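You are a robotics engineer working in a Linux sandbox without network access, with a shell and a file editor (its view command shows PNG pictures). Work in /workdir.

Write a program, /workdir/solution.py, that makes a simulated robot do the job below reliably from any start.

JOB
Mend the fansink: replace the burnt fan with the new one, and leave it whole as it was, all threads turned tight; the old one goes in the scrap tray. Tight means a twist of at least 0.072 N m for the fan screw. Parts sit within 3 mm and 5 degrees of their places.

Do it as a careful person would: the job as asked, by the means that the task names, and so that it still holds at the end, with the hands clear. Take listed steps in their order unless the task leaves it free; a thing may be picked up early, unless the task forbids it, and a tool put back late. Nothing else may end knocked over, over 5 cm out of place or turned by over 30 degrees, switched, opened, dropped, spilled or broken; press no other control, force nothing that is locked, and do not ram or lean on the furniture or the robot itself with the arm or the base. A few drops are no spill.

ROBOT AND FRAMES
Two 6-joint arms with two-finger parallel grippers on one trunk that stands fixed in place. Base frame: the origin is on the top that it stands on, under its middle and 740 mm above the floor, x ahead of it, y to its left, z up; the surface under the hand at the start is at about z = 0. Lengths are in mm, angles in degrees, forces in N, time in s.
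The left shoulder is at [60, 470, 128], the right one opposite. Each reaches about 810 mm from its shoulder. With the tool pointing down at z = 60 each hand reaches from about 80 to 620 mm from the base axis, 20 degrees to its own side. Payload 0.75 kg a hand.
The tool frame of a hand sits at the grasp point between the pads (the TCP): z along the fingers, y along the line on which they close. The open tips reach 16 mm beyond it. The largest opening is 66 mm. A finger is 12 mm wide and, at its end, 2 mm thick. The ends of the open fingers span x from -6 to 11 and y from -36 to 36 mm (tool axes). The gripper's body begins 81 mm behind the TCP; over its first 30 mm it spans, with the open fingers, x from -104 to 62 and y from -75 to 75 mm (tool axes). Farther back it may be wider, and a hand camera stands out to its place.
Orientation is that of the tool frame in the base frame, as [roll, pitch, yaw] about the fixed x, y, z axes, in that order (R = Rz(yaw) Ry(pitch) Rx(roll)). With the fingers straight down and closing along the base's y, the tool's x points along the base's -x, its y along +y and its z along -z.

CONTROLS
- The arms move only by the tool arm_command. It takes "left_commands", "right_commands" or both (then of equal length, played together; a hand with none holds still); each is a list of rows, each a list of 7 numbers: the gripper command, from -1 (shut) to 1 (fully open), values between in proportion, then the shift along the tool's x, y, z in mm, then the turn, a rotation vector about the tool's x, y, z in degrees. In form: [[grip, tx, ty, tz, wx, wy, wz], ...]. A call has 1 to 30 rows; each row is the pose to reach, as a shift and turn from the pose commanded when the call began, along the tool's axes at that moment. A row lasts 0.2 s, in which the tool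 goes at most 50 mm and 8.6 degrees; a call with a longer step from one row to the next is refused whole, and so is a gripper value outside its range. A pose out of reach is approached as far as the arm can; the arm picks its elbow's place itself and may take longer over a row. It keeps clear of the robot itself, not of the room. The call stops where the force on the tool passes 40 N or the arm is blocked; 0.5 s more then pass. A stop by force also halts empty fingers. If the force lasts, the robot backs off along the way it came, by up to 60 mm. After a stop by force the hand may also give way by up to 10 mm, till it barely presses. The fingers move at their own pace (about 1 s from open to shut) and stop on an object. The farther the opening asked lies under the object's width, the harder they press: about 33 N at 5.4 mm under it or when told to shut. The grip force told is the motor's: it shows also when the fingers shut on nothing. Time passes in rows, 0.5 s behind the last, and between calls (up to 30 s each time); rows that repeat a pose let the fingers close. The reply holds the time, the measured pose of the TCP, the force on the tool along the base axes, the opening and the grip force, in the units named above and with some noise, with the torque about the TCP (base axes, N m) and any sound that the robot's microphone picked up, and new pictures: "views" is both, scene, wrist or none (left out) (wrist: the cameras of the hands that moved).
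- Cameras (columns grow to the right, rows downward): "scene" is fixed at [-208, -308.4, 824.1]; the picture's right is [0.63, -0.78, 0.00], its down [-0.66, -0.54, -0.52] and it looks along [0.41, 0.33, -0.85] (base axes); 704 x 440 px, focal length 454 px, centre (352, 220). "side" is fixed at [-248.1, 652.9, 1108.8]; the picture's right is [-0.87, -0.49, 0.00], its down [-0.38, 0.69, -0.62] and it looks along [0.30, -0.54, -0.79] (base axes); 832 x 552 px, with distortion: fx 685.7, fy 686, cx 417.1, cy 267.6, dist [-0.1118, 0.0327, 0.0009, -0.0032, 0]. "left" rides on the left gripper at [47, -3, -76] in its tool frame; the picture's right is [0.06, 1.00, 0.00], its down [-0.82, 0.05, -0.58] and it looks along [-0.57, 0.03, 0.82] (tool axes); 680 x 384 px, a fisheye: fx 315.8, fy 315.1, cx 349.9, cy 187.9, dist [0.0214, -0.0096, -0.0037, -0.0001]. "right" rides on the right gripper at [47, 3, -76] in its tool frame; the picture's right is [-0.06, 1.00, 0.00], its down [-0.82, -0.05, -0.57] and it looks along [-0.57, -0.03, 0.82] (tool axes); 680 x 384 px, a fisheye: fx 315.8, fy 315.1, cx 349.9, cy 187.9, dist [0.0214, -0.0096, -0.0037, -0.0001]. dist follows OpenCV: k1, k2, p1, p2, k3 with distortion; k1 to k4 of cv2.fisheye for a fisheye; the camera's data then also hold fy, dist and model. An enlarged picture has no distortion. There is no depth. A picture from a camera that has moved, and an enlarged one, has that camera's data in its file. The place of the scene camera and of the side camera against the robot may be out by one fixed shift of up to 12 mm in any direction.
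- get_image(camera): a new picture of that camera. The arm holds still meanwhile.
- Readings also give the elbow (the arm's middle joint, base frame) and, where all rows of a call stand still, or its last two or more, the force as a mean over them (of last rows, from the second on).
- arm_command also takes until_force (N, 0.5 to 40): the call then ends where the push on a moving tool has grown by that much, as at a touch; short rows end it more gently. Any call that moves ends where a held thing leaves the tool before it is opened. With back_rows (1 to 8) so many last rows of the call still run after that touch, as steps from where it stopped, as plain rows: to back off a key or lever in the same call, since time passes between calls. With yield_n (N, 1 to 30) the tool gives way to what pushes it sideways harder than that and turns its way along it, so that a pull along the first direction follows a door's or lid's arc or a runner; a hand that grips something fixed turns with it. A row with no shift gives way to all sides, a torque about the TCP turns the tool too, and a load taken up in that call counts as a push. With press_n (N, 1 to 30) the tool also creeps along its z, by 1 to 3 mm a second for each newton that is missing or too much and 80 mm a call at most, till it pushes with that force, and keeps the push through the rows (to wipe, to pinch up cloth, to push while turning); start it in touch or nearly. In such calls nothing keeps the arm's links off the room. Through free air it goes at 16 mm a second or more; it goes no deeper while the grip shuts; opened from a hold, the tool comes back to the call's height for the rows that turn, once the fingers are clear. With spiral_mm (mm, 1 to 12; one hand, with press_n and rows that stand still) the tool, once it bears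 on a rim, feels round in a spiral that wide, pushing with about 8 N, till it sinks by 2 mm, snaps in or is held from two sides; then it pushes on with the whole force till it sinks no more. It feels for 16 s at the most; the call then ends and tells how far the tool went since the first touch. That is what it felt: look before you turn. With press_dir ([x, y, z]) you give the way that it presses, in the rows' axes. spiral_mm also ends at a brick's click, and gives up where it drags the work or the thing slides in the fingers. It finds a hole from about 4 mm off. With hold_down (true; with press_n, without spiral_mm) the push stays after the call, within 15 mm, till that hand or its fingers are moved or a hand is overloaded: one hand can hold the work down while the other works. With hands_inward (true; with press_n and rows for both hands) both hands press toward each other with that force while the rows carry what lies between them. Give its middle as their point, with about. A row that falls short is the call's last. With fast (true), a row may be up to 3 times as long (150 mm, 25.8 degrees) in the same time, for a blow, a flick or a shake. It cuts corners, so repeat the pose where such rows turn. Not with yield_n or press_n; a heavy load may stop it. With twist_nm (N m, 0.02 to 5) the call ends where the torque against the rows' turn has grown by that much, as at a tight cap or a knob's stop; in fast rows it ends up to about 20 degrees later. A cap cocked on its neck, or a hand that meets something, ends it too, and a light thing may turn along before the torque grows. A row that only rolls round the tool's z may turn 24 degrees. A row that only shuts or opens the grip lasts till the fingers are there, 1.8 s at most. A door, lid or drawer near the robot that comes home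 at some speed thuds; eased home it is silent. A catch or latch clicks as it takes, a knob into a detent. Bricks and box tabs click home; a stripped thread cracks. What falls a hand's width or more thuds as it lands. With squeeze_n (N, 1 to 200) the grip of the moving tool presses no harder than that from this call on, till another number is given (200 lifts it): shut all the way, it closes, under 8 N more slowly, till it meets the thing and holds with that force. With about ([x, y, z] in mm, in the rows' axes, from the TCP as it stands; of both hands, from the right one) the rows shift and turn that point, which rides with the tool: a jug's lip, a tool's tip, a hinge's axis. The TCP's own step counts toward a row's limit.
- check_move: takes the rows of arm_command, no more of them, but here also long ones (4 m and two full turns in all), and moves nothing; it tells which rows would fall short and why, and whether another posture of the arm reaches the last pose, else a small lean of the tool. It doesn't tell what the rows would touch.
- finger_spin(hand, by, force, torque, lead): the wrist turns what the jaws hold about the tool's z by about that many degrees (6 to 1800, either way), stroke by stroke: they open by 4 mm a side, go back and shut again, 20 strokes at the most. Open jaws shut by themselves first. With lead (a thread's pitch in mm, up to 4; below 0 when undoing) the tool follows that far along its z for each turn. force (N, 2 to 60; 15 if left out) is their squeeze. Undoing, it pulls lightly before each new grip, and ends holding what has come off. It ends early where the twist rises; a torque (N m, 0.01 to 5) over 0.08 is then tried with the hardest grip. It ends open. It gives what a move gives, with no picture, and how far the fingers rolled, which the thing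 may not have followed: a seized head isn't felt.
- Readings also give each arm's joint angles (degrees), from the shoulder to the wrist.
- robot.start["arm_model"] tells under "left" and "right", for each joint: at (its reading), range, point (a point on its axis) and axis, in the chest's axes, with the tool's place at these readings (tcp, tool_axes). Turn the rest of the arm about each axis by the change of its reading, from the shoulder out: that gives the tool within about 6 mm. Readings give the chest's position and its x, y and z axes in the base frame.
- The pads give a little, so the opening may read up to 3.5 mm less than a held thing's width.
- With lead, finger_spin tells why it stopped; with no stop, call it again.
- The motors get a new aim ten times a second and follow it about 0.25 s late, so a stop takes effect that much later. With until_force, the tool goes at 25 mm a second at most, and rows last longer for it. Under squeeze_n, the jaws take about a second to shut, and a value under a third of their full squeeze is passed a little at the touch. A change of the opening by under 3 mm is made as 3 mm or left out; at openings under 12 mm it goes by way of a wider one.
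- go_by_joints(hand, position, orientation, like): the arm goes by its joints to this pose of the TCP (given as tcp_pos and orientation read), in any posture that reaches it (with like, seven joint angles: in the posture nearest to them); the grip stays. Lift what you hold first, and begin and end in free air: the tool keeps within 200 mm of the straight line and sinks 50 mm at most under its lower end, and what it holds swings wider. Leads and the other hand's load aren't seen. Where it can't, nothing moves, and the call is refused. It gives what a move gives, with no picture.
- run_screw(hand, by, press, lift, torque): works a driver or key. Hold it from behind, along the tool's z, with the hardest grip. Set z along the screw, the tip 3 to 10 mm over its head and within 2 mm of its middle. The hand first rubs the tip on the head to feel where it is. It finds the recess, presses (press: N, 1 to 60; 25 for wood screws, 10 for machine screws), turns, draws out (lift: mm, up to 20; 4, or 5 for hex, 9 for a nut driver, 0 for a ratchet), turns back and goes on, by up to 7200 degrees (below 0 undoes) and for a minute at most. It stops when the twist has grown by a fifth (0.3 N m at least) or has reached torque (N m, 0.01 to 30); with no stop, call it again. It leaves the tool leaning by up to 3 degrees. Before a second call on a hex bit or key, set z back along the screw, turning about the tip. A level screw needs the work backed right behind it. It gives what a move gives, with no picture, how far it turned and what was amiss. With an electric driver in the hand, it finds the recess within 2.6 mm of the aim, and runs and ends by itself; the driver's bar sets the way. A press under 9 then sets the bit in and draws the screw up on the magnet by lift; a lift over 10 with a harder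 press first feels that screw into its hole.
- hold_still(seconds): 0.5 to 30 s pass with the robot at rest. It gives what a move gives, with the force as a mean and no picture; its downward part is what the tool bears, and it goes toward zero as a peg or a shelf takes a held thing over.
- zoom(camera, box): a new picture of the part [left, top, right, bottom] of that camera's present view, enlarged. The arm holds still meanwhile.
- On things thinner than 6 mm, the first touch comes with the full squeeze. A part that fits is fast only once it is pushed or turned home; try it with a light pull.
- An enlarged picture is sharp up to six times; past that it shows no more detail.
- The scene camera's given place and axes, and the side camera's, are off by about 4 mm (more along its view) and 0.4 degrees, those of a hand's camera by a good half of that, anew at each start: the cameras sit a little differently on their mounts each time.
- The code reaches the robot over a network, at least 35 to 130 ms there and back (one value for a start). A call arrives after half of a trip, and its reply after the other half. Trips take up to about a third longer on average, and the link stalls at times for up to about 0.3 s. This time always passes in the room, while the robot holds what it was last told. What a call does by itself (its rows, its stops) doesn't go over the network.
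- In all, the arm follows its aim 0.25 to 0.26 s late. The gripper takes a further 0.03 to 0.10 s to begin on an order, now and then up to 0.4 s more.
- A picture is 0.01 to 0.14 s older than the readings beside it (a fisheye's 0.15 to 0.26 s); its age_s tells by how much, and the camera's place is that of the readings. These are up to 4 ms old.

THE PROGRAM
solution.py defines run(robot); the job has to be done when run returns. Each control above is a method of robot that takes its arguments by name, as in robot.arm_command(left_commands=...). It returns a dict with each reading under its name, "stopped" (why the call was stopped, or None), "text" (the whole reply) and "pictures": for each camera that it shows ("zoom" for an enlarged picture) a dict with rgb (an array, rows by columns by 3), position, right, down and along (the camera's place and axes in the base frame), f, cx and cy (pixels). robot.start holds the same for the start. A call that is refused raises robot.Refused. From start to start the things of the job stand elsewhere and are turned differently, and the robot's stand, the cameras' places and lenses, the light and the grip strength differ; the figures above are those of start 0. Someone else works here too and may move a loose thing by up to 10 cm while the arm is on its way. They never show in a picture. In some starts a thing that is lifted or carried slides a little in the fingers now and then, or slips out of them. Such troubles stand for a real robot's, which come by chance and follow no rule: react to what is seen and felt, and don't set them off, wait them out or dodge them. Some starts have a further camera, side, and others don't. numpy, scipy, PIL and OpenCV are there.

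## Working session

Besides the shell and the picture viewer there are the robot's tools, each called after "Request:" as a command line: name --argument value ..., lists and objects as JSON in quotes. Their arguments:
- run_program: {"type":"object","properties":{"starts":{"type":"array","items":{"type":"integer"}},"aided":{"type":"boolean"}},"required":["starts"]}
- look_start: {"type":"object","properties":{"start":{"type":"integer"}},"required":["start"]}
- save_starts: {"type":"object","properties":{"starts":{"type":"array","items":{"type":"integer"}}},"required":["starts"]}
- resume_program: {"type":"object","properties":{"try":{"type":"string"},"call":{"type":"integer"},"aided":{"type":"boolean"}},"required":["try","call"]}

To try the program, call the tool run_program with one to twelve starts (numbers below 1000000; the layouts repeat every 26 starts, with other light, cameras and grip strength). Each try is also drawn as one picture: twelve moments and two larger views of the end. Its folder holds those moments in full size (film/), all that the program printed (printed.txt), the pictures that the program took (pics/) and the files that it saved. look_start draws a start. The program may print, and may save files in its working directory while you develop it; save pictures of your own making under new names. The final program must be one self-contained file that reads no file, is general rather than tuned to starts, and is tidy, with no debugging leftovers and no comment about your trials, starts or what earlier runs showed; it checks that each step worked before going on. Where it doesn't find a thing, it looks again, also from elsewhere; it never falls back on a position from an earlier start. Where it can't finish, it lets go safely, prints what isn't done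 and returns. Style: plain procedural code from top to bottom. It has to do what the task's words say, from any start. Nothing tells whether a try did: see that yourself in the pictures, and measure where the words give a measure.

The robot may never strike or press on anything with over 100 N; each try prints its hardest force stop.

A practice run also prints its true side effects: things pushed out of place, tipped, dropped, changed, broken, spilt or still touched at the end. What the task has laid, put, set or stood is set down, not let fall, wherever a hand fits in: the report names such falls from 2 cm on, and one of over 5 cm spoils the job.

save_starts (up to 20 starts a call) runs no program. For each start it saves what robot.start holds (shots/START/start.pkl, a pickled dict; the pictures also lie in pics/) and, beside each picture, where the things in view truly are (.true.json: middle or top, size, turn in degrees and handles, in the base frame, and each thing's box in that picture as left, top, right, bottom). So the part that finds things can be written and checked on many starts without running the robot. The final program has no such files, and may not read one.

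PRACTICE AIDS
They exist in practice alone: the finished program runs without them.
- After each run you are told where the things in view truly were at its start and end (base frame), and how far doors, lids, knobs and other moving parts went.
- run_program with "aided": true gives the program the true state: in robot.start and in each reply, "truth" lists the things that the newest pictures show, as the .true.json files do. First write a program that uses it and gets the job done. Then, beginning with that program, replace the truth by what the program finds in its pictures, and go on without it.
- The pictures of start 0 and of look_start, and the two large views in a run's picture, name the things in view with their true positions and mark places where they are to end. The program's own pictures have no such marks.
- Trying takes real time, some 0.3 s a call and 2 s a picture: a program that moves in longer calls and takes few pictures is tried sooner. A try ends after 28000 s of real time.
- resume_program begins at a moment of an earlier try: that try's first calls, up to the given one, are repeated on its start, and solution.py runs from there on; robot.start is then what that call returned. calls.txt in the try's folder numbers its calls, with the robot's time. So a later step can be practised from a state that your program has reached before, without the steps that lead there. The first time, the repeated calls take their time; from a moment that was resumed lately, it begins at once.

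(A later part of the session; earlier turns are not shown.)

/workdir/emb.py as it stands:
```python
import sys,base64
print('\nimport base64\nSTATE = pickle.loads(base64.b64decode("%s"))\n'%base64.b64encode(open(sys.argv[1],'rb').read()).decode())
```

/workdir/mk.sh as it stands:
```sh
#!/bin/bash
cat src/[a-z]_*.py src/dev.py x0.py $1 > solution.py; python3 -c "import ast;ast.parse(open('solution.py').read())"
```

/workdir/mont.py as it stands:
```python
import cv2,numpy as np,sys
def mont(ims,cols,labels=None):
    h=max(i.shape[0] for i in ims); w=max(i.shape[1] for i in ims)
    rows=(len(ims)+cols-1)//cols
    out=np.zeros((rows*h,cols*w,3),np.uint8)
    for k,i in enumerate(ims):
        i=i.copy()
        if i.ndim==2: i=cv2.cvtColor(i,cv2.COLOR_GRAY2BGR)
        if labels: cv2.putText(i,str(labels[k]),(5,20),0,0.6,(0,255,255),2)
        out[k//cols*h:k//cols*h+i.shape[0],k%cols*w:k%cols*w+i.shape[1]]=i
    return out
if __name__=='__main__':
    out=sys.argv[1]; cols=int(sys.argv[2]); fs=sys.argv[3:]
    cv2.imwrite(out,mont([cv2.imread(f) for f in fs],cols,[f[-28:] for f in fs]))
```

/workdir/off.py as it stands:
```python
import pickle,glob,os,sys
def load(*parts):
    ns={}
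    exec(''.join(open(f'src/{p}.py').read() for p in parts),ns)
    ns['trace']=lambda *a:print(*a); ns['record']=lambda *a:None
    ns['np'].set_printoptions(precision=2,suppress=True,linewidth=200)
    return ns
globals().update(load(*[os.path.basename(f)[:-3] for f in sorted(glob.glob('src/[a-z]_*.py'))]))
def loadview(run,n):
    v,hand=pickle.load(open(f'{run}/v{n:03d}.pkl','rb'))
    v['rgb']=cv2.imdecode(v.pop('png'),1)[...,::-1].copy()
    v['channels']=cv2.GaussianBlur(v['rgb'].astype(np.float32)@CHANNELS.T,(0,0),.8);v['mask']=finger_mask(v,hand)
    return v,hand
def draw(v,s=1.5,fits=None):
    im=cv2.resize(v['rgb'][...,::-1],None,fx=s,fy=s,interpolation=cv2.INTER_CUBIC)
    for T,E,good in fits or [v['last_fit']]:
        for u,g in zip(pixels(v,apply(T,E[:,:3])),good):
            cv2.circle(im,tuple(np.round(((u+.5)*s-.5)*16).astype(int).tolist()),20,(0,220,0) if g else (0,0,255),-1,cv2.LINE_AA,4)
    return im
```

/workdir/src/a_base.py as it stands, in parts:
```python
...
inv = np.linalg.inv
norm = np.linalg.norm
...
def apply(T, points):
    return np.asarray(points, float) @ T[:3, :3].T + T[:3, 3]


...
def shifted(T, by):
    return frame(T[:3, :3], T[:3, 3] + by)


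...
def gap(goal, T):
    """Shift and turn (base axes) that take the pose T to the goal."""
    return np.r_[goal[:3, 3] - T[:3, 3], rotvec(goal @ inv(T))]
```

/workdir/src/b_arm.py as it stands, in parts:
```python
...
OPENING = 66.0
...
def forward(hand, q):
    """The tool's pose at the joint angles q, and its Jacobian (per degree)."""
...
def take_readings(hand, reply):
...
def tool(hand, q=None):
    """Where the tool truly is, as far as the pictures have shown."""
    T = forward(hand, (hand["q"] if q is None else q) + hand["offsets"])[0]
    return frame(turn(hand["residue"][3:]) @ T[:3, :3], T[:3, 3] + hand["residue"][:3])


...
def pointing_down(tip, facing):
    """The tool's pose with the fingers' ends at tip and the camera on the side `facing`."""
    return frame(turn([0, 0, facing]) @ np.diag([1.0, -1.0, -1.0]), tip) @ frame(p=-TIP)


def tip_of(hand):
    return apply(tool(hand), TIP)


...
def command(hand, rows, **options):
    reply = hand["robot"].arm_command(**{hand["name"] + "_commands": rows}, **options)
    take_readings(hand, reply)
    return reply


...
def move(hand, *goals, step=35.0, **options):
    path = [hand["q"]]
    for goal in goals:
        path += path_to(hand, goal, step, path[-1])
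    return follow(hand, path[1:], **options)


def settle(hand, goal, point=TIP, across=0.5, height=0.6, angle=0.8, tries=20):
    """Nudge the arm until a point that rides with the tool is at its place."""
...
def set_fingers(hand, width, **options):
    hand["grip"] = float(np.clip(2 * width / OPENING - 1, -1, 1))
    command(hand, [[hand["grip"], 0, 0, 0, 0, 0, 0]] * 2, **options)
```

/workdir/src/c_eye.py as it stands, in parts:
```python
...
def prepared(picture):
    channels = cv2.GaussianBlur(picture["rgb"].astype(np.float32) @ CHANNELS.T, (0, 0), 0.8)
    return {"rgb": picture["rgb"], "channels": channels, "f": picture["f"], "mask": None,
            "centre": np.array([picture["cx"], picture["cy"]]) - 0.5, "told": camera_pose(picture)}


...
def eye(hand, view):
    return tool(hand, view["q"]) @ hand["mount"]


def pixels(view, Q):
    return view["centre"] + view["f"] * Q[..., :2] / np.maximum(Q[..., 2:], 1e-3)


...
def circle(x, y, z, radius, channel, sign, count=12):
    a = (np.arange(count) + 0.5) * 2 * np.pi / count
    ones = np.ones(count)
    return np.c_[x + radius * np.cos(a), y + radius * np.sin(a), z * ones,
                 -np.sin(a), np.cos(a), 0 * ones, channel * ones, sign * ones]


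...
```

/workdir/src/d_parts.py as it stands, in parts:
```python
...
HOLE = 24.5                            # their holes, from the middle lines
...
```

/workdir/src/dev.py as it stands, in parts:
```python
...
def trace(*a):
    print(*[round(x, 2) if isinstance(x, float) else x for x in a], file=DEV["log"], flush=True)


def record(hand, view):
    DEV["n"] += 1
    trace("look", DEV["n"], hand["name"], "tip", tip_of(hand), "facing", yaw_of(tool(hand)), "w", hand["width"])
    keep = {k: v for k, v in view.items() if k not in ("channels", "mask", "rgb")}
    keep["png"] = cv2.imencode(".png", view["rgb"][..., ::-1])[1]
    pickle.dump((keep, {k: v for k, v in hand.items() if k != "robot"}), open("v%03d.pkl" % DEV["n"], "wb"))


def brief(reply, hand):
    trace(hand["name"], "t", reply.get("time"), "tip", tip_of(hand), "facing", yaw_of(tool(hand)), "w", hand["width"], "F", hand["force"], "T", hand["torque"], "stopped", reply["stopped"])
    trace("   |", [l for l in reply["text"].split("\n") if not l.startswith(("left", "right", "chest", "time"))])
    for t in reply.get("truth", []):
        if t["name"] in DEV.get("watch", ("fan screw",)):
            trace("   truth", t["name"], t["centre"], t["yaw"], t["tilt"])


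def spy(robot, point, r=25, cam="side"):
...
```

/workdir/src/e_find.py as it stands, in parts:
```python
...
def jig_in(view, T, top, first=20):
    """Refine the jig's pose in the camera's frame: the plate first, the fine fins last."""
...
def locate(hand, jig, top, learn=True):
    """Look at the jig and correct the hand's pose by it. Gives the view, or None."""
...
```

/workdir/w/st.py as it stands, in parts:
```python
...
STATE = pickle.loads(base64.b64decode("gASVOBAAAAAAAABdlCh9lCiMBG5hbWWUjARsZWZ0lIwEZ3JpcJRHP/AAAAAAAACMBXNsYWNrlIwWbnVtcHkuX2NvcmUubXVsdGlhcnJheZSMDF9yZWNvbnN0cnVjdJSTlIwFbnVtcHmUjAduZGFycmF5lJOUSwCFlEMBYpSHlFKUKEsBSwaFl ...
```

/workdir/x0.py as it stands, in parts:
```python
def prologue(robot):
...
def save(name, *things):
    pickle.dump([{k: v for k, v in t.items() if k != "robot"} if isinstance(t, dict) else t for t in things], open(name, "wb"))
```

View /workdir/w/a.png

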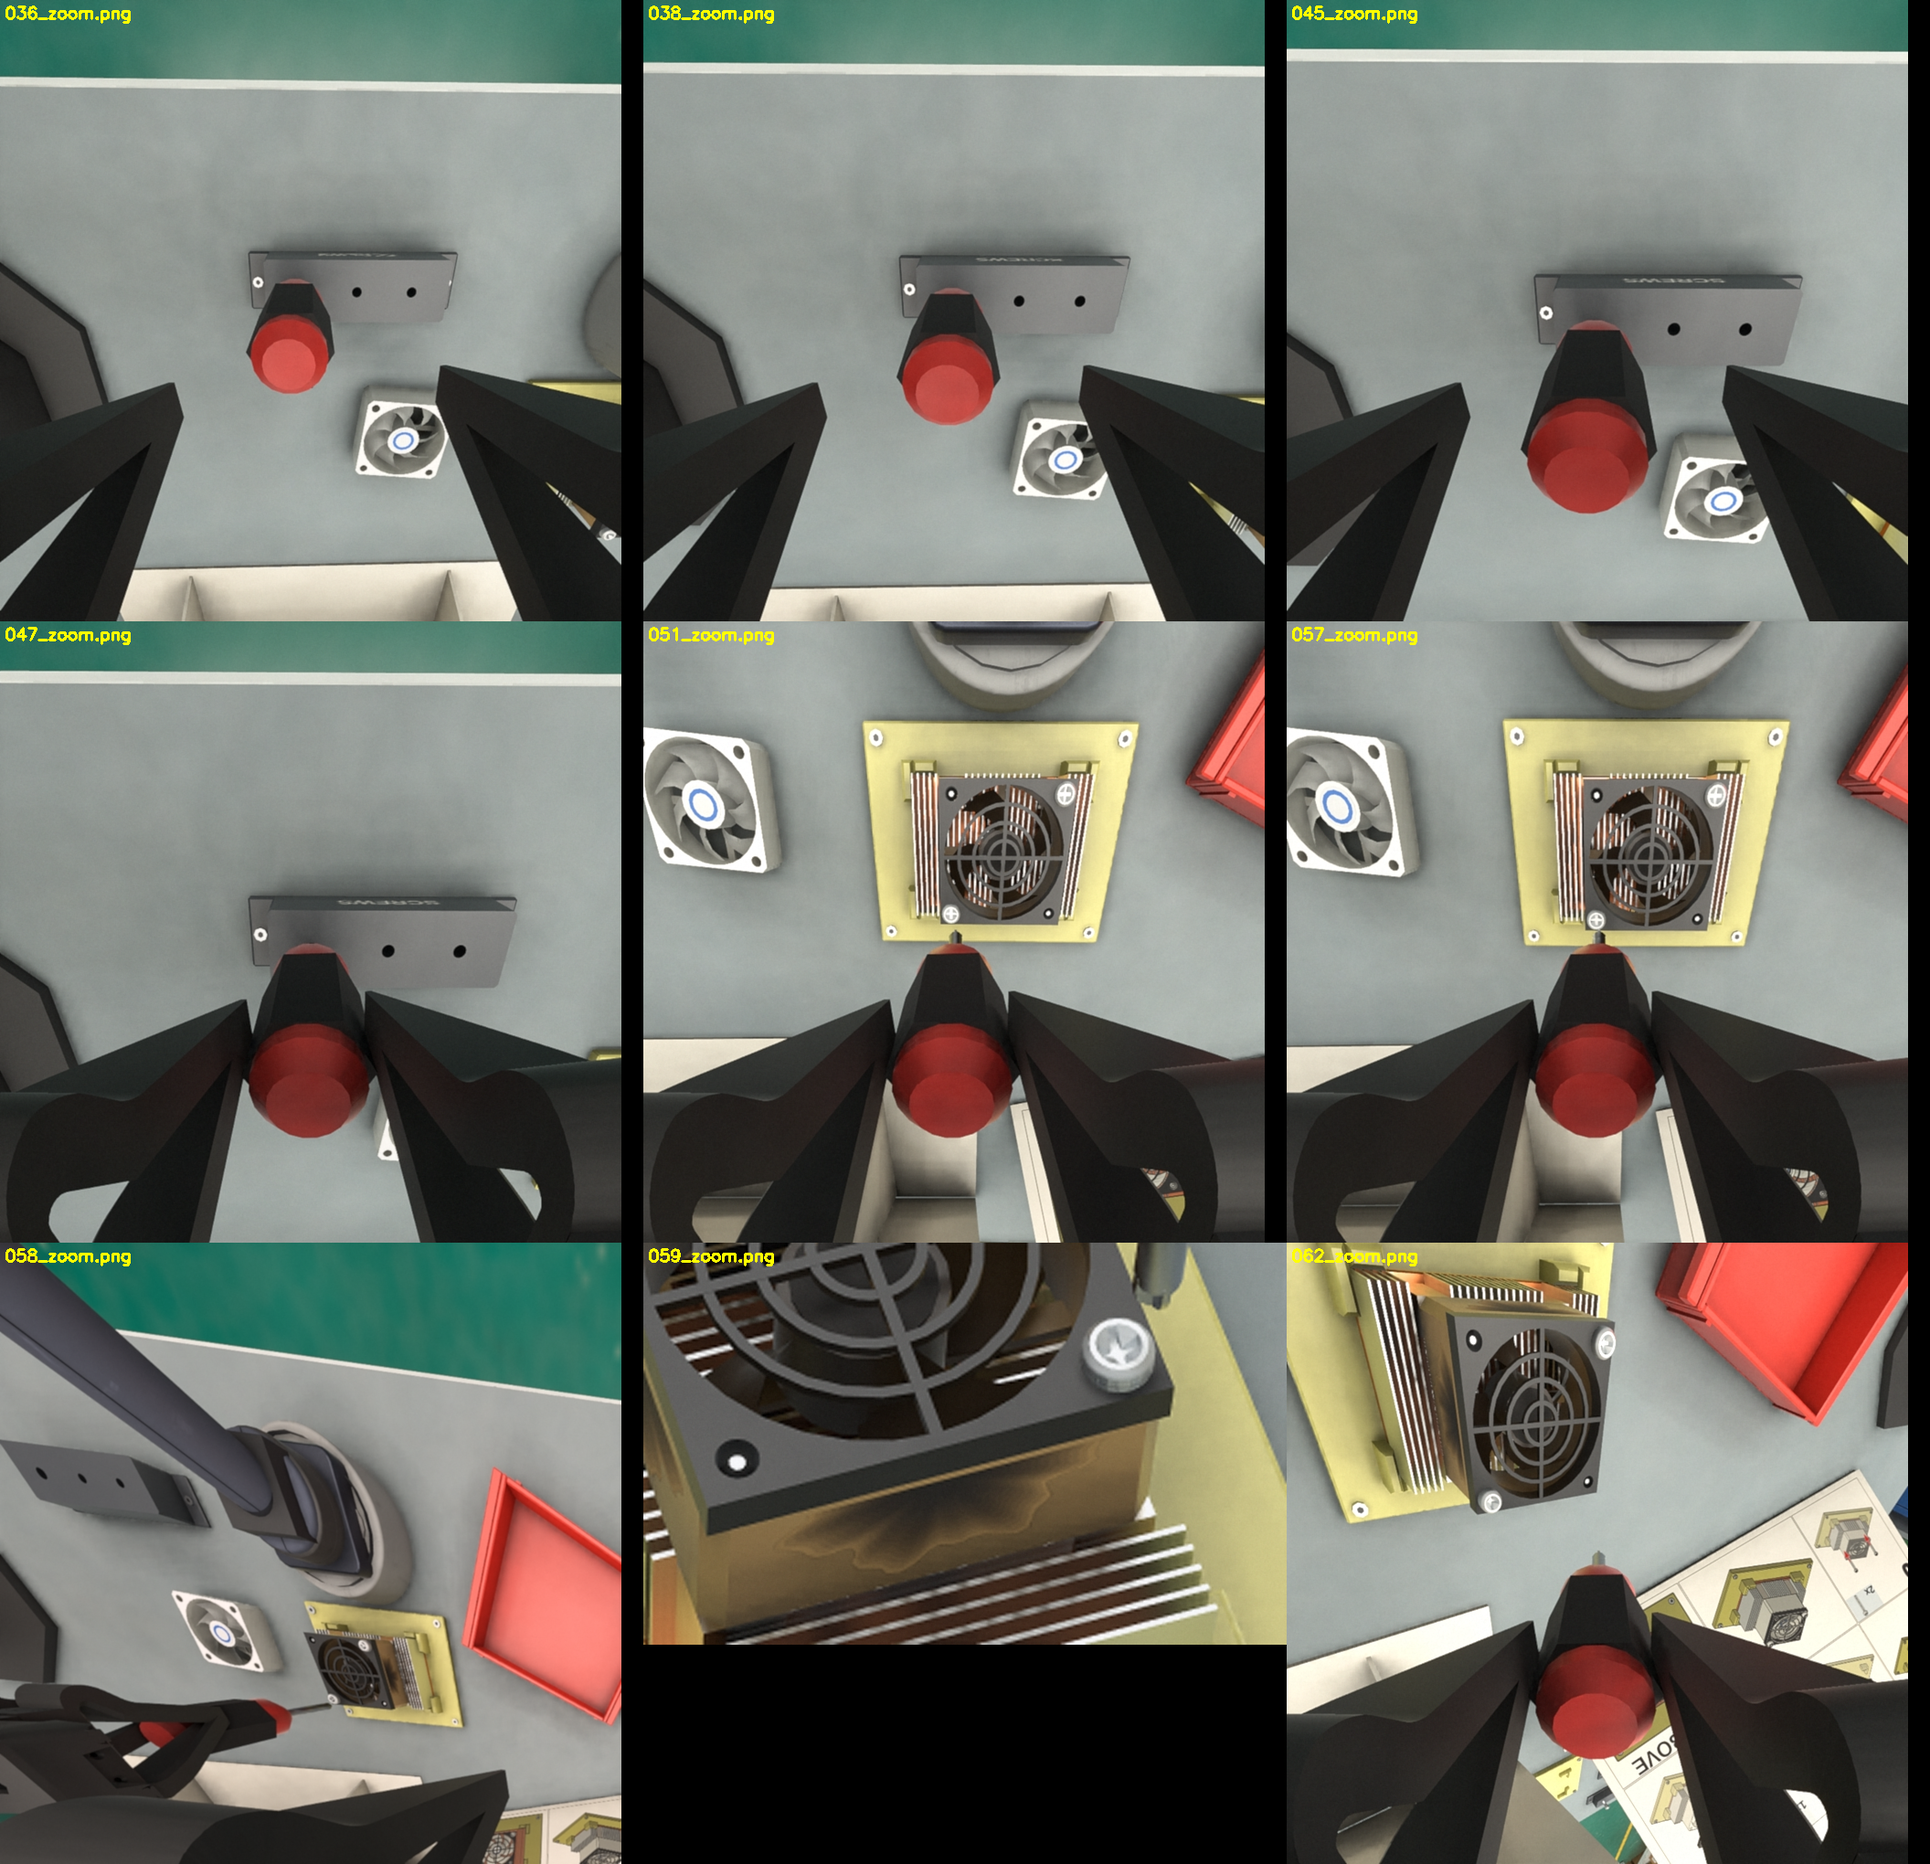

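```bash
cd /workdir; cat > t16.py <<'E'
from off import *
import mont
v,h=loadview('runs/014_start8',6)
im=cv2.resize(v['rgb'][310:370,311:371,::-1],None,fx=10,fy=10,interpolation=cv2.INTER_CUBIC)
for t in ([0.92,-0.47,116.46],[0,0,116.46],[-2,0,116.46],[-2,2,116.46]):
    u=pixels(v,apply(inv(h['mount']),t));print(t,u)
    cv2.circle(im,tuple(((u-[311,310]+.5)*10).astype(int).tolist()),3,(0,0,255),-1)
cv2.imwrite('w/a.png',im)
L,R,jig,tip=pickle.load(open('runs/014_start8/state.pkl','rb'))
T,s=jig_in(v,inv(eye(h,v))@jig,guard_on_top);print(s,gap(jig@inv(T)@inv(h['mount']),tool(h,v['q'])))
E
python3 t16.py
```

```text
[0.92, -0.47, 116.46] [336.24 329.85]
[0, 0, 116.46] [337.5  332.04]
[-2, 0, 116.46] [337.81 336.92]
[-2, 2, 116.46] [342.51 336.61]
0.8932038834951457 [-0.27 -0.14 -0.06 -0.09  0.07  0.03]
```

View /workdir/w/a.png

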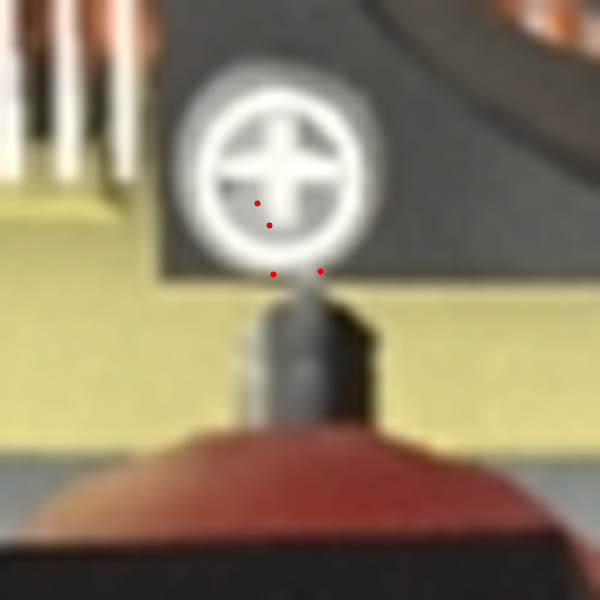

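```bash
cd /workdir; python3 emb.py runs/014_start8/state.pkl > w/st.py; cat > x3.py <<'E'

def screw(r, at):
    s = [t for t in r.get("truth", []) if t["name"] == "fan screw" and norm(np.array(t["centre"][:2]) - at) < 15]
    d = [t for t in r.get("truth", []) if t["name"].startswith("short")]
    return (s[0]["centre"][2], s[0]["yaw"]) if s else None, (d[0]["centre"], d[0]["yaw"], d[0]["tilt"]) if d else None

def run(robot):
    L, R, jig, tip = STATE
    L["robot"] = R["robot"] = robot
    tip = np.array([-2.3, 1.5, 116.5]); at = np.array([134.5, -24.5])
    s = apply(jig, (HOLE, -HOLE, 0))
    locate(R, jig, guard_on_top)
    g = pointing_down([0, 0, 0], 180); g = shifted(g, s + [0, 0, 76] - apply(g, tip))
    settle(R, g, tip); locate(R, jig, guard_on_top); spy(robot, s + [0, 0, 75], 15, cam="scene")
    r = command(R, [[-1, 0, 0, 0, 0, 0, 0]] * 8, press_n=10); brief(r, R); spy(robot, s + [0, 0, 75], 15, cam="scene")
    def step(by, n):
        for k in range(n):
            q0 = R["q"][5]
            r = command(R, [[-1, 0, 0, 0, 0, 0, by * j / 2] for j in (1, 2)], press_n=12, hold_down=True, about=list(map(float, tip)))
            tz = [R["torque"] @ forward(R, R["q"])[0][:3, 2]]
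            for j in range(3):
                take_readings(R, robot.hold_still(seconds=0.5)); tz.append(R["torque"] @ forward(R, R["q"])[0][:3, 2])
            trace(by, "dq %.2f" % (R["q"][5] - q0), "q %.1f" % R["q"][5], "z %.1f" % apply(tool(R), tip)[2], "Fz %.1f" % R["force"][2], "Tz %.3f" % np.mean(tz), np.array(tz), screw(r, at), r["stopped"], [l for l in r["text"].split("\n") if not l.startswith(("left", "right", "chest", "time"))])
    step(-8, 7); step(4, 16); spy(robot, s + [0, 0, 75], 15, cam="scene"); step(7, 12); spy(robot, s + [0, 0, 75], 15, cam="scene")
E
./mk.sh "w/st.py w/cams.py x3.py"
```

```text
(no output)
```

Request:
resume_program --try "014_start8" --call 49 --aided true

```text
start 8: the program ran to its end; ended at 194 s after 149 calls; force stops 0; side effects: fc driver is still touched; picture: runs/015_start8/film.png
truly, at the start (base frame, mm): server heat sink middle [110.0, 0.0, 39.0], turned -90.0 degrees; new fan middle [91.0, -159.0, 13.0], turned -95.0 degrees; finger guard middle [110.0, 0.0, 66.0], turned -90.0 degrees; fan screw middle [134.0, -25.0, 54.0], turned -90.0 degrees; burnt fan middle [110.0, 0.0, 51.0], turned -90.0 degrees; scrap tray top [48.0, 204.0, 4.0], turned -112.0 degrees; cold plate leaflet middle [342.0, -212.0, 133.0], turned 91.0 degrees; fansink leaflet middle [347.0, 253.0, 133.0], turned -75.0 degrees; copper base plate middle [580.0, -160.0, 9.0], turned 90.0 degrees; manifold block middle [580.0, -305.0, 8.0], turned 90.0 degrees; scrap tray middle [48.0, 204.0, 18.0], turned -112.0 degrees; short cross screwdriver middle [-10.0, -233.0, 69.0], turned -90.0 degrees; hex driver middle [602.0, 340.0, 69.0], turned 90.0 degrees; fibre gasket middle [685.0, -160.0, 18.0], turned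 90.0 degrees; hose fitting middle [615.0, 176.0, 23.0], turned 90.0 degrees; hose fitting middle [615.0, 224.0, 23.0], turned 90.0 degrees
truly, at the end (base frame, mm): server heat sink middle [110.0, 0.0, 39.0], turned -91.0 degrees; new fan middle [91.0, -159.0, 13.0], turned -95.0 degrees; finger guard middle [110.0, 0.0, 66.0], turned -91.0 degrees; fan screw middle [86.0, 25.0, 54.0], turned -90.0 degrees; fan screw middle [134.0, -25.0, 54.0], turned -140.0 degrees; burnt fan middle [110.0, 0.0, 50.0], turned -91.0 degrees; scrap tray top [48.0, 204.0, 4.0], turned -112.0 degrees; short cross screwdriver middle [132.0, -29.0, 136.0], turned -146.0 degrees; scrap tray middle [48.0, 204.0, 18.0], turned -112.0 degrees; cold plate leaflet middle [341.0, -212.0, 133.0], turned 91.0 degrees; fansink leaflet middle [347.0, 253.0, 133.0], turned -75.0 degrees
```

```bash
cd /workdir; cat runs/015*/log.txt | grep -v settle | cut -c1-300; cd runs/015*/pics; python3 ../../../mont.py ../../../w/a.png 2 $(ls *zoom.png | tail -4)
```

```text
look 1 right tip [122.9 -28.6 182.1] facing 179.83 w 29.4
locate 0.9 [-0.21 -0.28 -0.02 -0.09  0.08  0.04] tip in jig [ 25.22 -23.9  182.08]
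look 2 right tip [119.51 -30.59 176.03] facing -179.94 w 29.4
locate 0.86 [-0.03  0.03  0.16 -0.01 -0.03 -0.  ] tip in jig [ 22.17 -25.78 176.19]
   truth fan screw [86.0, 24.0, 54.0] -90.0 0
   truth fan screw [134.0, -25.0, 54.0] -90.0 0
right t 50.8 tip [117.72 -32.64 172.68] facing -179.75 w 29.4 F [ 1.95  9.53 11.61] T [-0.7   0.06  0.05] stopped None
   | []
   truth fan screw [86.0, 25.0, 54.0] -90.0 0
   truth fan screw [135.0, -24.0, 54.0] -90.0 0
   truth fan screw [86.0, 25.0, 54.0] -90.0 0
   truth fan screw [135.0, -24.0, 54.0] -90.0 0
-8 dq -7.38 q 71.6 z 71.9 Fz 17.8 Tz 0.100 [0.15 0.11 0.08 0.07] ((54.0, -87.0), ([135.0, -26.0, 136.0], -81.0, 2)) None []
-8 dq -8.03 q 63.6 z 71.9 Fz 17.3 Tz 0.059 [0.06 0.06 0.07 0.04] ((54.0, -78.0), ([136.0, -25.0, 136.0], -73.0, 1)) None []
-8 dq -8.24 q 55.4 z 71.9 Fz 16.3 Tz 0.043 [0.04 0.03 0.04 0.06] ((54.0, -70.0), ([136.0, -24.0, 136.0], -64.0, 1)) None []
-8 dq -7.91 q 47.4 z 71.7 Fz 16.3 Tz 0.023 [0.02 0.03 0.03 0.01] ((54.0, -62.0), ([136.0, -24.0, 136.0], -57.0, 1)) None []
-8 dq -8.08 q 39.4 z 71.7 Fz 17.7 Tz 0.016 [ 0.02  0.03 -0.01  0.03] ((54.0, -54.0), ([135.0, -24.0, 136.0], -48.0, 1)) None []
-8 dq -8.14 q 31.2 z 71.6 Fz 17.6 Tz 0.002 [ 0.   -0.01 -0.02  0.03] ((54.0, -45.0), ([135.0, -23.0, 136.0], -40.0, 1)) None []
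-8 dq -8.22 q 23.0 z 71.7 Fz 17.9 Tz 0.004 [-0.03  0.01  0.05 -0.02] ((54.0, -37.0), ([135.0, -23.0, 136.0], -32.0, 1)) None []
4 dq 4.00 q 27.0 z 71.6 Fz 16.1 Tz -0.041 [-0.06 -0.04 -0.04 -0.03] ((54.0, -41.0), ([135.0, -23.0, 136.0], -36.0, 1)) None []
4 dq 3.65 q 30.6 z 71.6 Fz 16.2 Tz -0.030 [-0.04 -0.04 -0.   -0.04] ((54.0, -45.0), ([135.0, -23.0, 136.0], -39.0, 1)) None []
4 dq 4.10 q 34.8 z 71.6 Fz 17.3 Tz -0.055 [-0.08 -0.05 -0.04 -0.04] ((54.0, -48.0), ([136.0, -23.0, 136.0], -43.0, 2)) None []
4 dq 4.02 q 38.8 z 71.5 Fz 16.8 Tz -0.033 [-0.04 -0.05 -0.02 -0.03] ((54.0, -52.0), ([136.0, -23.0, 136.0], -47.0, 2)) None []
4 dq 4.32 q 43.1 z 71.5 Fz 16.9 Tz -0.043 [-0.07 -0.02 -0.04 -0.03] ((54.0, -56.0), ([136.0, -23.0, 136.0], -52.0, 2)) None []
4 dq 3.55 q 46.7 z 71.4 Fz 16.4 Tz -0.049 [-0.08 -0.02 -0.06 -0.03] ((54.0, -60.0), ([137.0, -23.0, 136.0], -55.0, 2)) None []
4 dq 4.30 q 51.0 z 71.4 Fz 17.7 Tz -0.027 [-0.04 -0.04 -0.03  0.  ] ((54.0, -64.0), ([137.0, -24.0, 136.0], -60.0, 2)) None []
4 dq 4.20 q 55.1 z 71.3 Fz 17.2 Tz -0.042 [-0.12 -0.01 -0.   -0.03] ((54.0, -68.0), ([137.0, -24.0, 136.0], -63.0, 2)) None []
4 dq 3.69 q 58.8 z 71.3 Fz 17.0 Tz -0.063 [-0.08 -0.04 -0.06 -0.07] ((54.0, -71.0), ([137.0, -24.0, 136.0], -67.0, 2)) None []
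4 dq 4.03 q 62.9 z 71.2 Fz 17.4 Tz -0.044 [-0.08 -0.03 -0.04 -0.02] ((54.0, -75.0), ([137.0, -24.0, 136.0], -71.0, 2)) None []
4 dq 3.82 q 66.7 z 71.1 Fz 16.9 Tz -0.097 [-0.13 -0.06 -0.11 -0.08] ((54.0, -79.0), ([137.0, -24.0, 136.0], -74.0, 3)) None []
4 dq 3.82 q 70.5 z 71.1 Fz 17.6 Tz -0.112 [-0.15 -0.12 -0.12 -0.05] ((54.0, -80.0), ([137.0, -24.0, 136.0], -78.0, 3)) None []
4 dq 4.46 q 75.0 z 71.0 Fz 17.2 Tz -0.068 [-0.11 -0.06 -0.02 -0.08] ((54.0, -80.0), ([137.0, -25.0, 136.0], -82.0, 3)) None []
4 dq 3.93 q 78.9 z 70.8 Fz 16.8 Tz -0.068 [-0.14 -0.05 -0.06 -0.03] ((54.0, -82.0), ([137.0, -25.0, 136.0], -86.0, 2)) None []
4 dq 4.04 q 82.9 z 70.8 Fz 16.8 Tz -0.066 [-0.1  -0.05 -0.07 -0.05] ((54.0, -84.0), ([137.0, -25.0, 136.0], -89.0, 2)) None []
4 dq 3.65 q 86.6 z 70.5 Fz 16.2 Tz -0.131 [-0.19 -0.12 -0.11 -0.1 ] ((54.0, -87.0), ([136.0, -25.0, 136.0], -93.0, 2)) None []
   truth fan screw [85.0, 25.0, 54.0] -90.0 0
   truth fan screw [134.0, -24.0, 54.0] -88.0 0
7 dq 6.90 q 93.5 z 70.4 Fz 18.3 Tz -0.155 [-0.22 -0.15 -0.13 -0.13] ((54.0, -94.0), ([136.0, -25.0, 136.0], -100.0, 2)) None []
7 dq 6.75 q 100.2 z 70.4 Fz 17.9 Tz -0.197 [-0.26 -0.2  -0.19 -0.14] ((54.0, -100.0), ([136.0, -25.0, 136.0], -106.0, 2)) None []
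7 dq 8.14 q 108.4 z 69.5 Fz 17.2 Tz -0.008 [-0.02  0.   -0.   -0.01] ((54.0, -106.0), ([136.0, -26.0, 136.0], -111.0, 2)) None []
7 dq 6.28 q 114.7 z 68.5 Fz 17.8 Tz -0.118 [-0.18 -0.13 -0.09 -0.07] ((54.0, -106.0), ([136.0, -27.0, 136.0], -111.0, 3)) None []
7 dq 6.66 q 121.3 z 68.1 Fz 16.9 Tz -0.182 [-0.19 -0.2  -0.2  -0.14] ((54.0, -106.0), ([136.0, -27.0, 136.0], -112.0, 3)) None []
7 dq 6.88 q 128.2 z 67.4 Fz 16.2 Tz -0.245 [-0.25 -0.24 -0.23 -0.26] ((54.0, -107.0), ([135.0, -28.0, 136.0], -113.0, 4)) None []
7 dq 6.73 q 134.9 z 66.9 Fz 18.4 Tz -0.267 [-0.32 -0.24 -0.23 -0.27] ((54.0, -111.0), ([135.0, -28.0, 136.0], -116.0, 4)) None []
7 dq 6.21 q 141.1 z 66.7 Fz 16.4 Tz -0.348 [-0.38 -0.37 -0.32 -0.33] ((54.0, -115.0), ([134.0, -29.0, 136.0], -121.0, 4)) None []
7 dq 7.44 q 148.6 z 66.8 Fz 17.4 Tz -0.345 [-0.41 -0.35 -0.3  -0.31] ((54.0, -122.0), ([133.0, -29.0, 136.0], -128.0, 5)) None []
7 dq 6.71 q 155.3 z 66.3 Fz 16.8 Tz -0.387 [-0.45 -0.39 -0.38 -0.33] ((54.0, -128.0), ([133.0, -29.0, 136.0], -134.0, 5)) None []
7 dq 6.09 q 161.4 z 66.5 Fz 16.1 Tz -0.494 [-0.52 -0.5  -0.49 -0.47] ((54.0, -134.0), ([133.0, -29.0, 136.0], -140.0, 4)) None []
7 dq 6.63 q 168.0 z 66.3 Fz 16.6 Tz -0.548 [-0.59 -0.57 -0.53 -0.51] ((54.0, -140.0), ([132.0, -29.0, 136.0], -146.0, 5)) None []
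   truth fan screw [86.0, 25.0, 54.0] -90.0 0
   truth fan screw [134.0, -25.0, 54.0] -140.0 0
```

View /workdir/w/a.png

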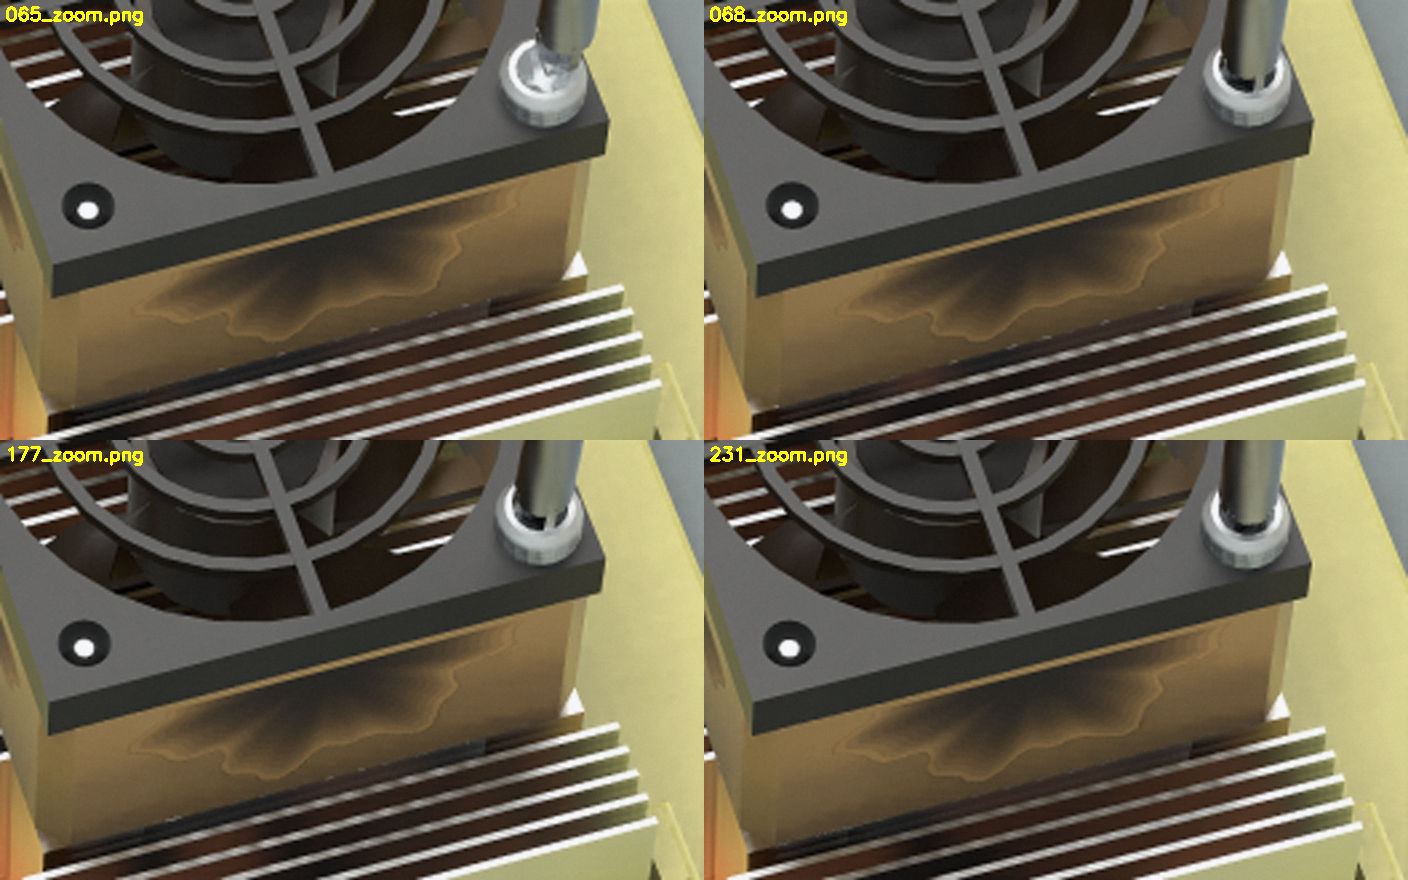

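```bash
cd /workdir; cat > x1.py <<'E'

def roll(hand, by, width):
    hand["grip"] = 2 * width / OPENING - 1
    count = int(np.ceil(abs(by) / 23.9))
    return command(hand, [[hand["grip"], 0, 0, 0, 0, 0, by * k / count] for k in range(count + 1)])

def screws(r):
    return [(t["centre"], t["yaw"], t["tilt"]) for t in r.get("truth", []) if t["name"] == "fan screw"]

def run(robot):
    L, R, jig = prologue(robot)
    set_fingers(R, 17)
    for sx, sy in ((1, -1), (-1, 1)):
        s = apply(jig, (sx * HOLE, sy * HOLE, 0))
        move(R, pointing_down(s + [0, 0, 88], 180)); locate(R, jig, guard_on_top)
        goal = pointing_down(s + [0, 0, 79], 100)
        move(R, goal, step=8); settle(R, goal); locate(R, jig, guard_on_top)
        for k in range(16):
            if k % 2 == 0:
                settle(R, pointing_down(s + [0, 0, 71.0 + min(2.5, 0.25 * k)], 100), across=0.5, height=0.5); locate(R, jig, guard_on_top)
                record(R, prepared(robot.zoom(camera="right", box=[310, 140, 390, 220])["pictures"]["zoom"]))
            r = roll(R, -167, 0)
            trace("stroke", k, "tip", apply(inv(jig), tip_of(R)), "w", R["width"], r["right_gripper_force"], "F", R["force"], "Tz", R["torque"] @ forward(R, R["q"])[0][:3, 2], screws(r), r["stopped"])
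            r = roll(R, 167, 16)
            trace("   back", "tip", apply(inv(jig), tip_of(R)), screws(r), r["stopped"])
        locate(R, jig, guard_on_top)
        move(R, pointing_down(s + [0, 0, 92], 100), step=8)
    move(R, pointing_down(apply(jig, (0, 0, 110)), 180)); locate(R, jig, guard_on_top)
    move(R, pointing_down((120, -260, 260), 180))
    save("state.pkl", L, R, jig)
E
./mk.sh x1.py
```

```text
(no output)
```

Request:
run_program --starts '[8]' --aided true

```text
start 8: the program ran to its end; ended at 271 s after 219 calls; force stops 0; side effects: none; picture: runs/016_start8/film.png
truly, at the start (base frame, mm): server heat sink middle [110.0, 0.0, 39.0], turned -90.0 degrees; new fan middle [91.0, -159.0, 13.0], turned -95.0 degrees; finger guard middle [110.0, 0.0, 66.0], turned -90.0 degrees; fan screw middle [134.0, -25.0, 54.0], turned -90.0 degrees; burnt fan middle [110.0, 0.0, 51.0], turned -90.0 degrees; scrap tray top [48.0, 204.0, 4.0], turned -112.0 degrees; cold plate leaflet middle [342.0, -212.0, 133.0], turned 91.0 degrees; fansink leaflet middle [347.0, 253.0, 133.0], turned -75.0 degrees; copper base plate middle [580.0, -160.0, 9.0], turned 90.0 degrees; manifold block middle [580.0, -305.0, 8.0], turned 90.0 degrees; scrap tray middle [48.0, 204.0, 18.0], turned -112.0 degrees; short cross screwdriver middle [-10.0, -233.0, 69.0], turned -90.0 degrees; hex driver middle [602.0, 340.0, 69.0], turned 90.0 degrees; fibre gasket middle [685.0, -160.0, 18.0], turned 90.0 degrees; hose fitting middle [615.0, 176.0, 23.0], turned 90.0 degrees; hose fitting middle [615.0, 224.0, 23.0], turned 90.0 degrees
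truly, at the end (base frame, mm): server heat sink middle [110.0, 0.0, 39.0], turned -90.0 degrees; new fan middle [91.0, -159.0, 13.0], turned -95.0 degrees; finger guard middle [109.0, 0.0, 67.0], turned -90.0 degrees; fan screw middle [85.0, 25.0, 57.0], turned 21.0 degrees; fan screw middle [134.0, -24.0, 57.0], turned 71.0 degrees; burnt fan middle [110.0, 0.0, 51.0], turned -90.0 degrees; scrap tray top [48.0, 204.0, 4.0], turned -112.0 degrees; short cross screwdriver middle [-10.0, -233.0, 69.0], turned -90.0 degrees; cold plate leaflet middle [341.0, -212.0, 133.0], turned 91.0 degrees; scrap tray middle [48.0, 204.0, 18.0], turned -112.0 degrees; fansink leaflet middle [347.0, 253.0, 133.0], turned -75.0 degrees
```

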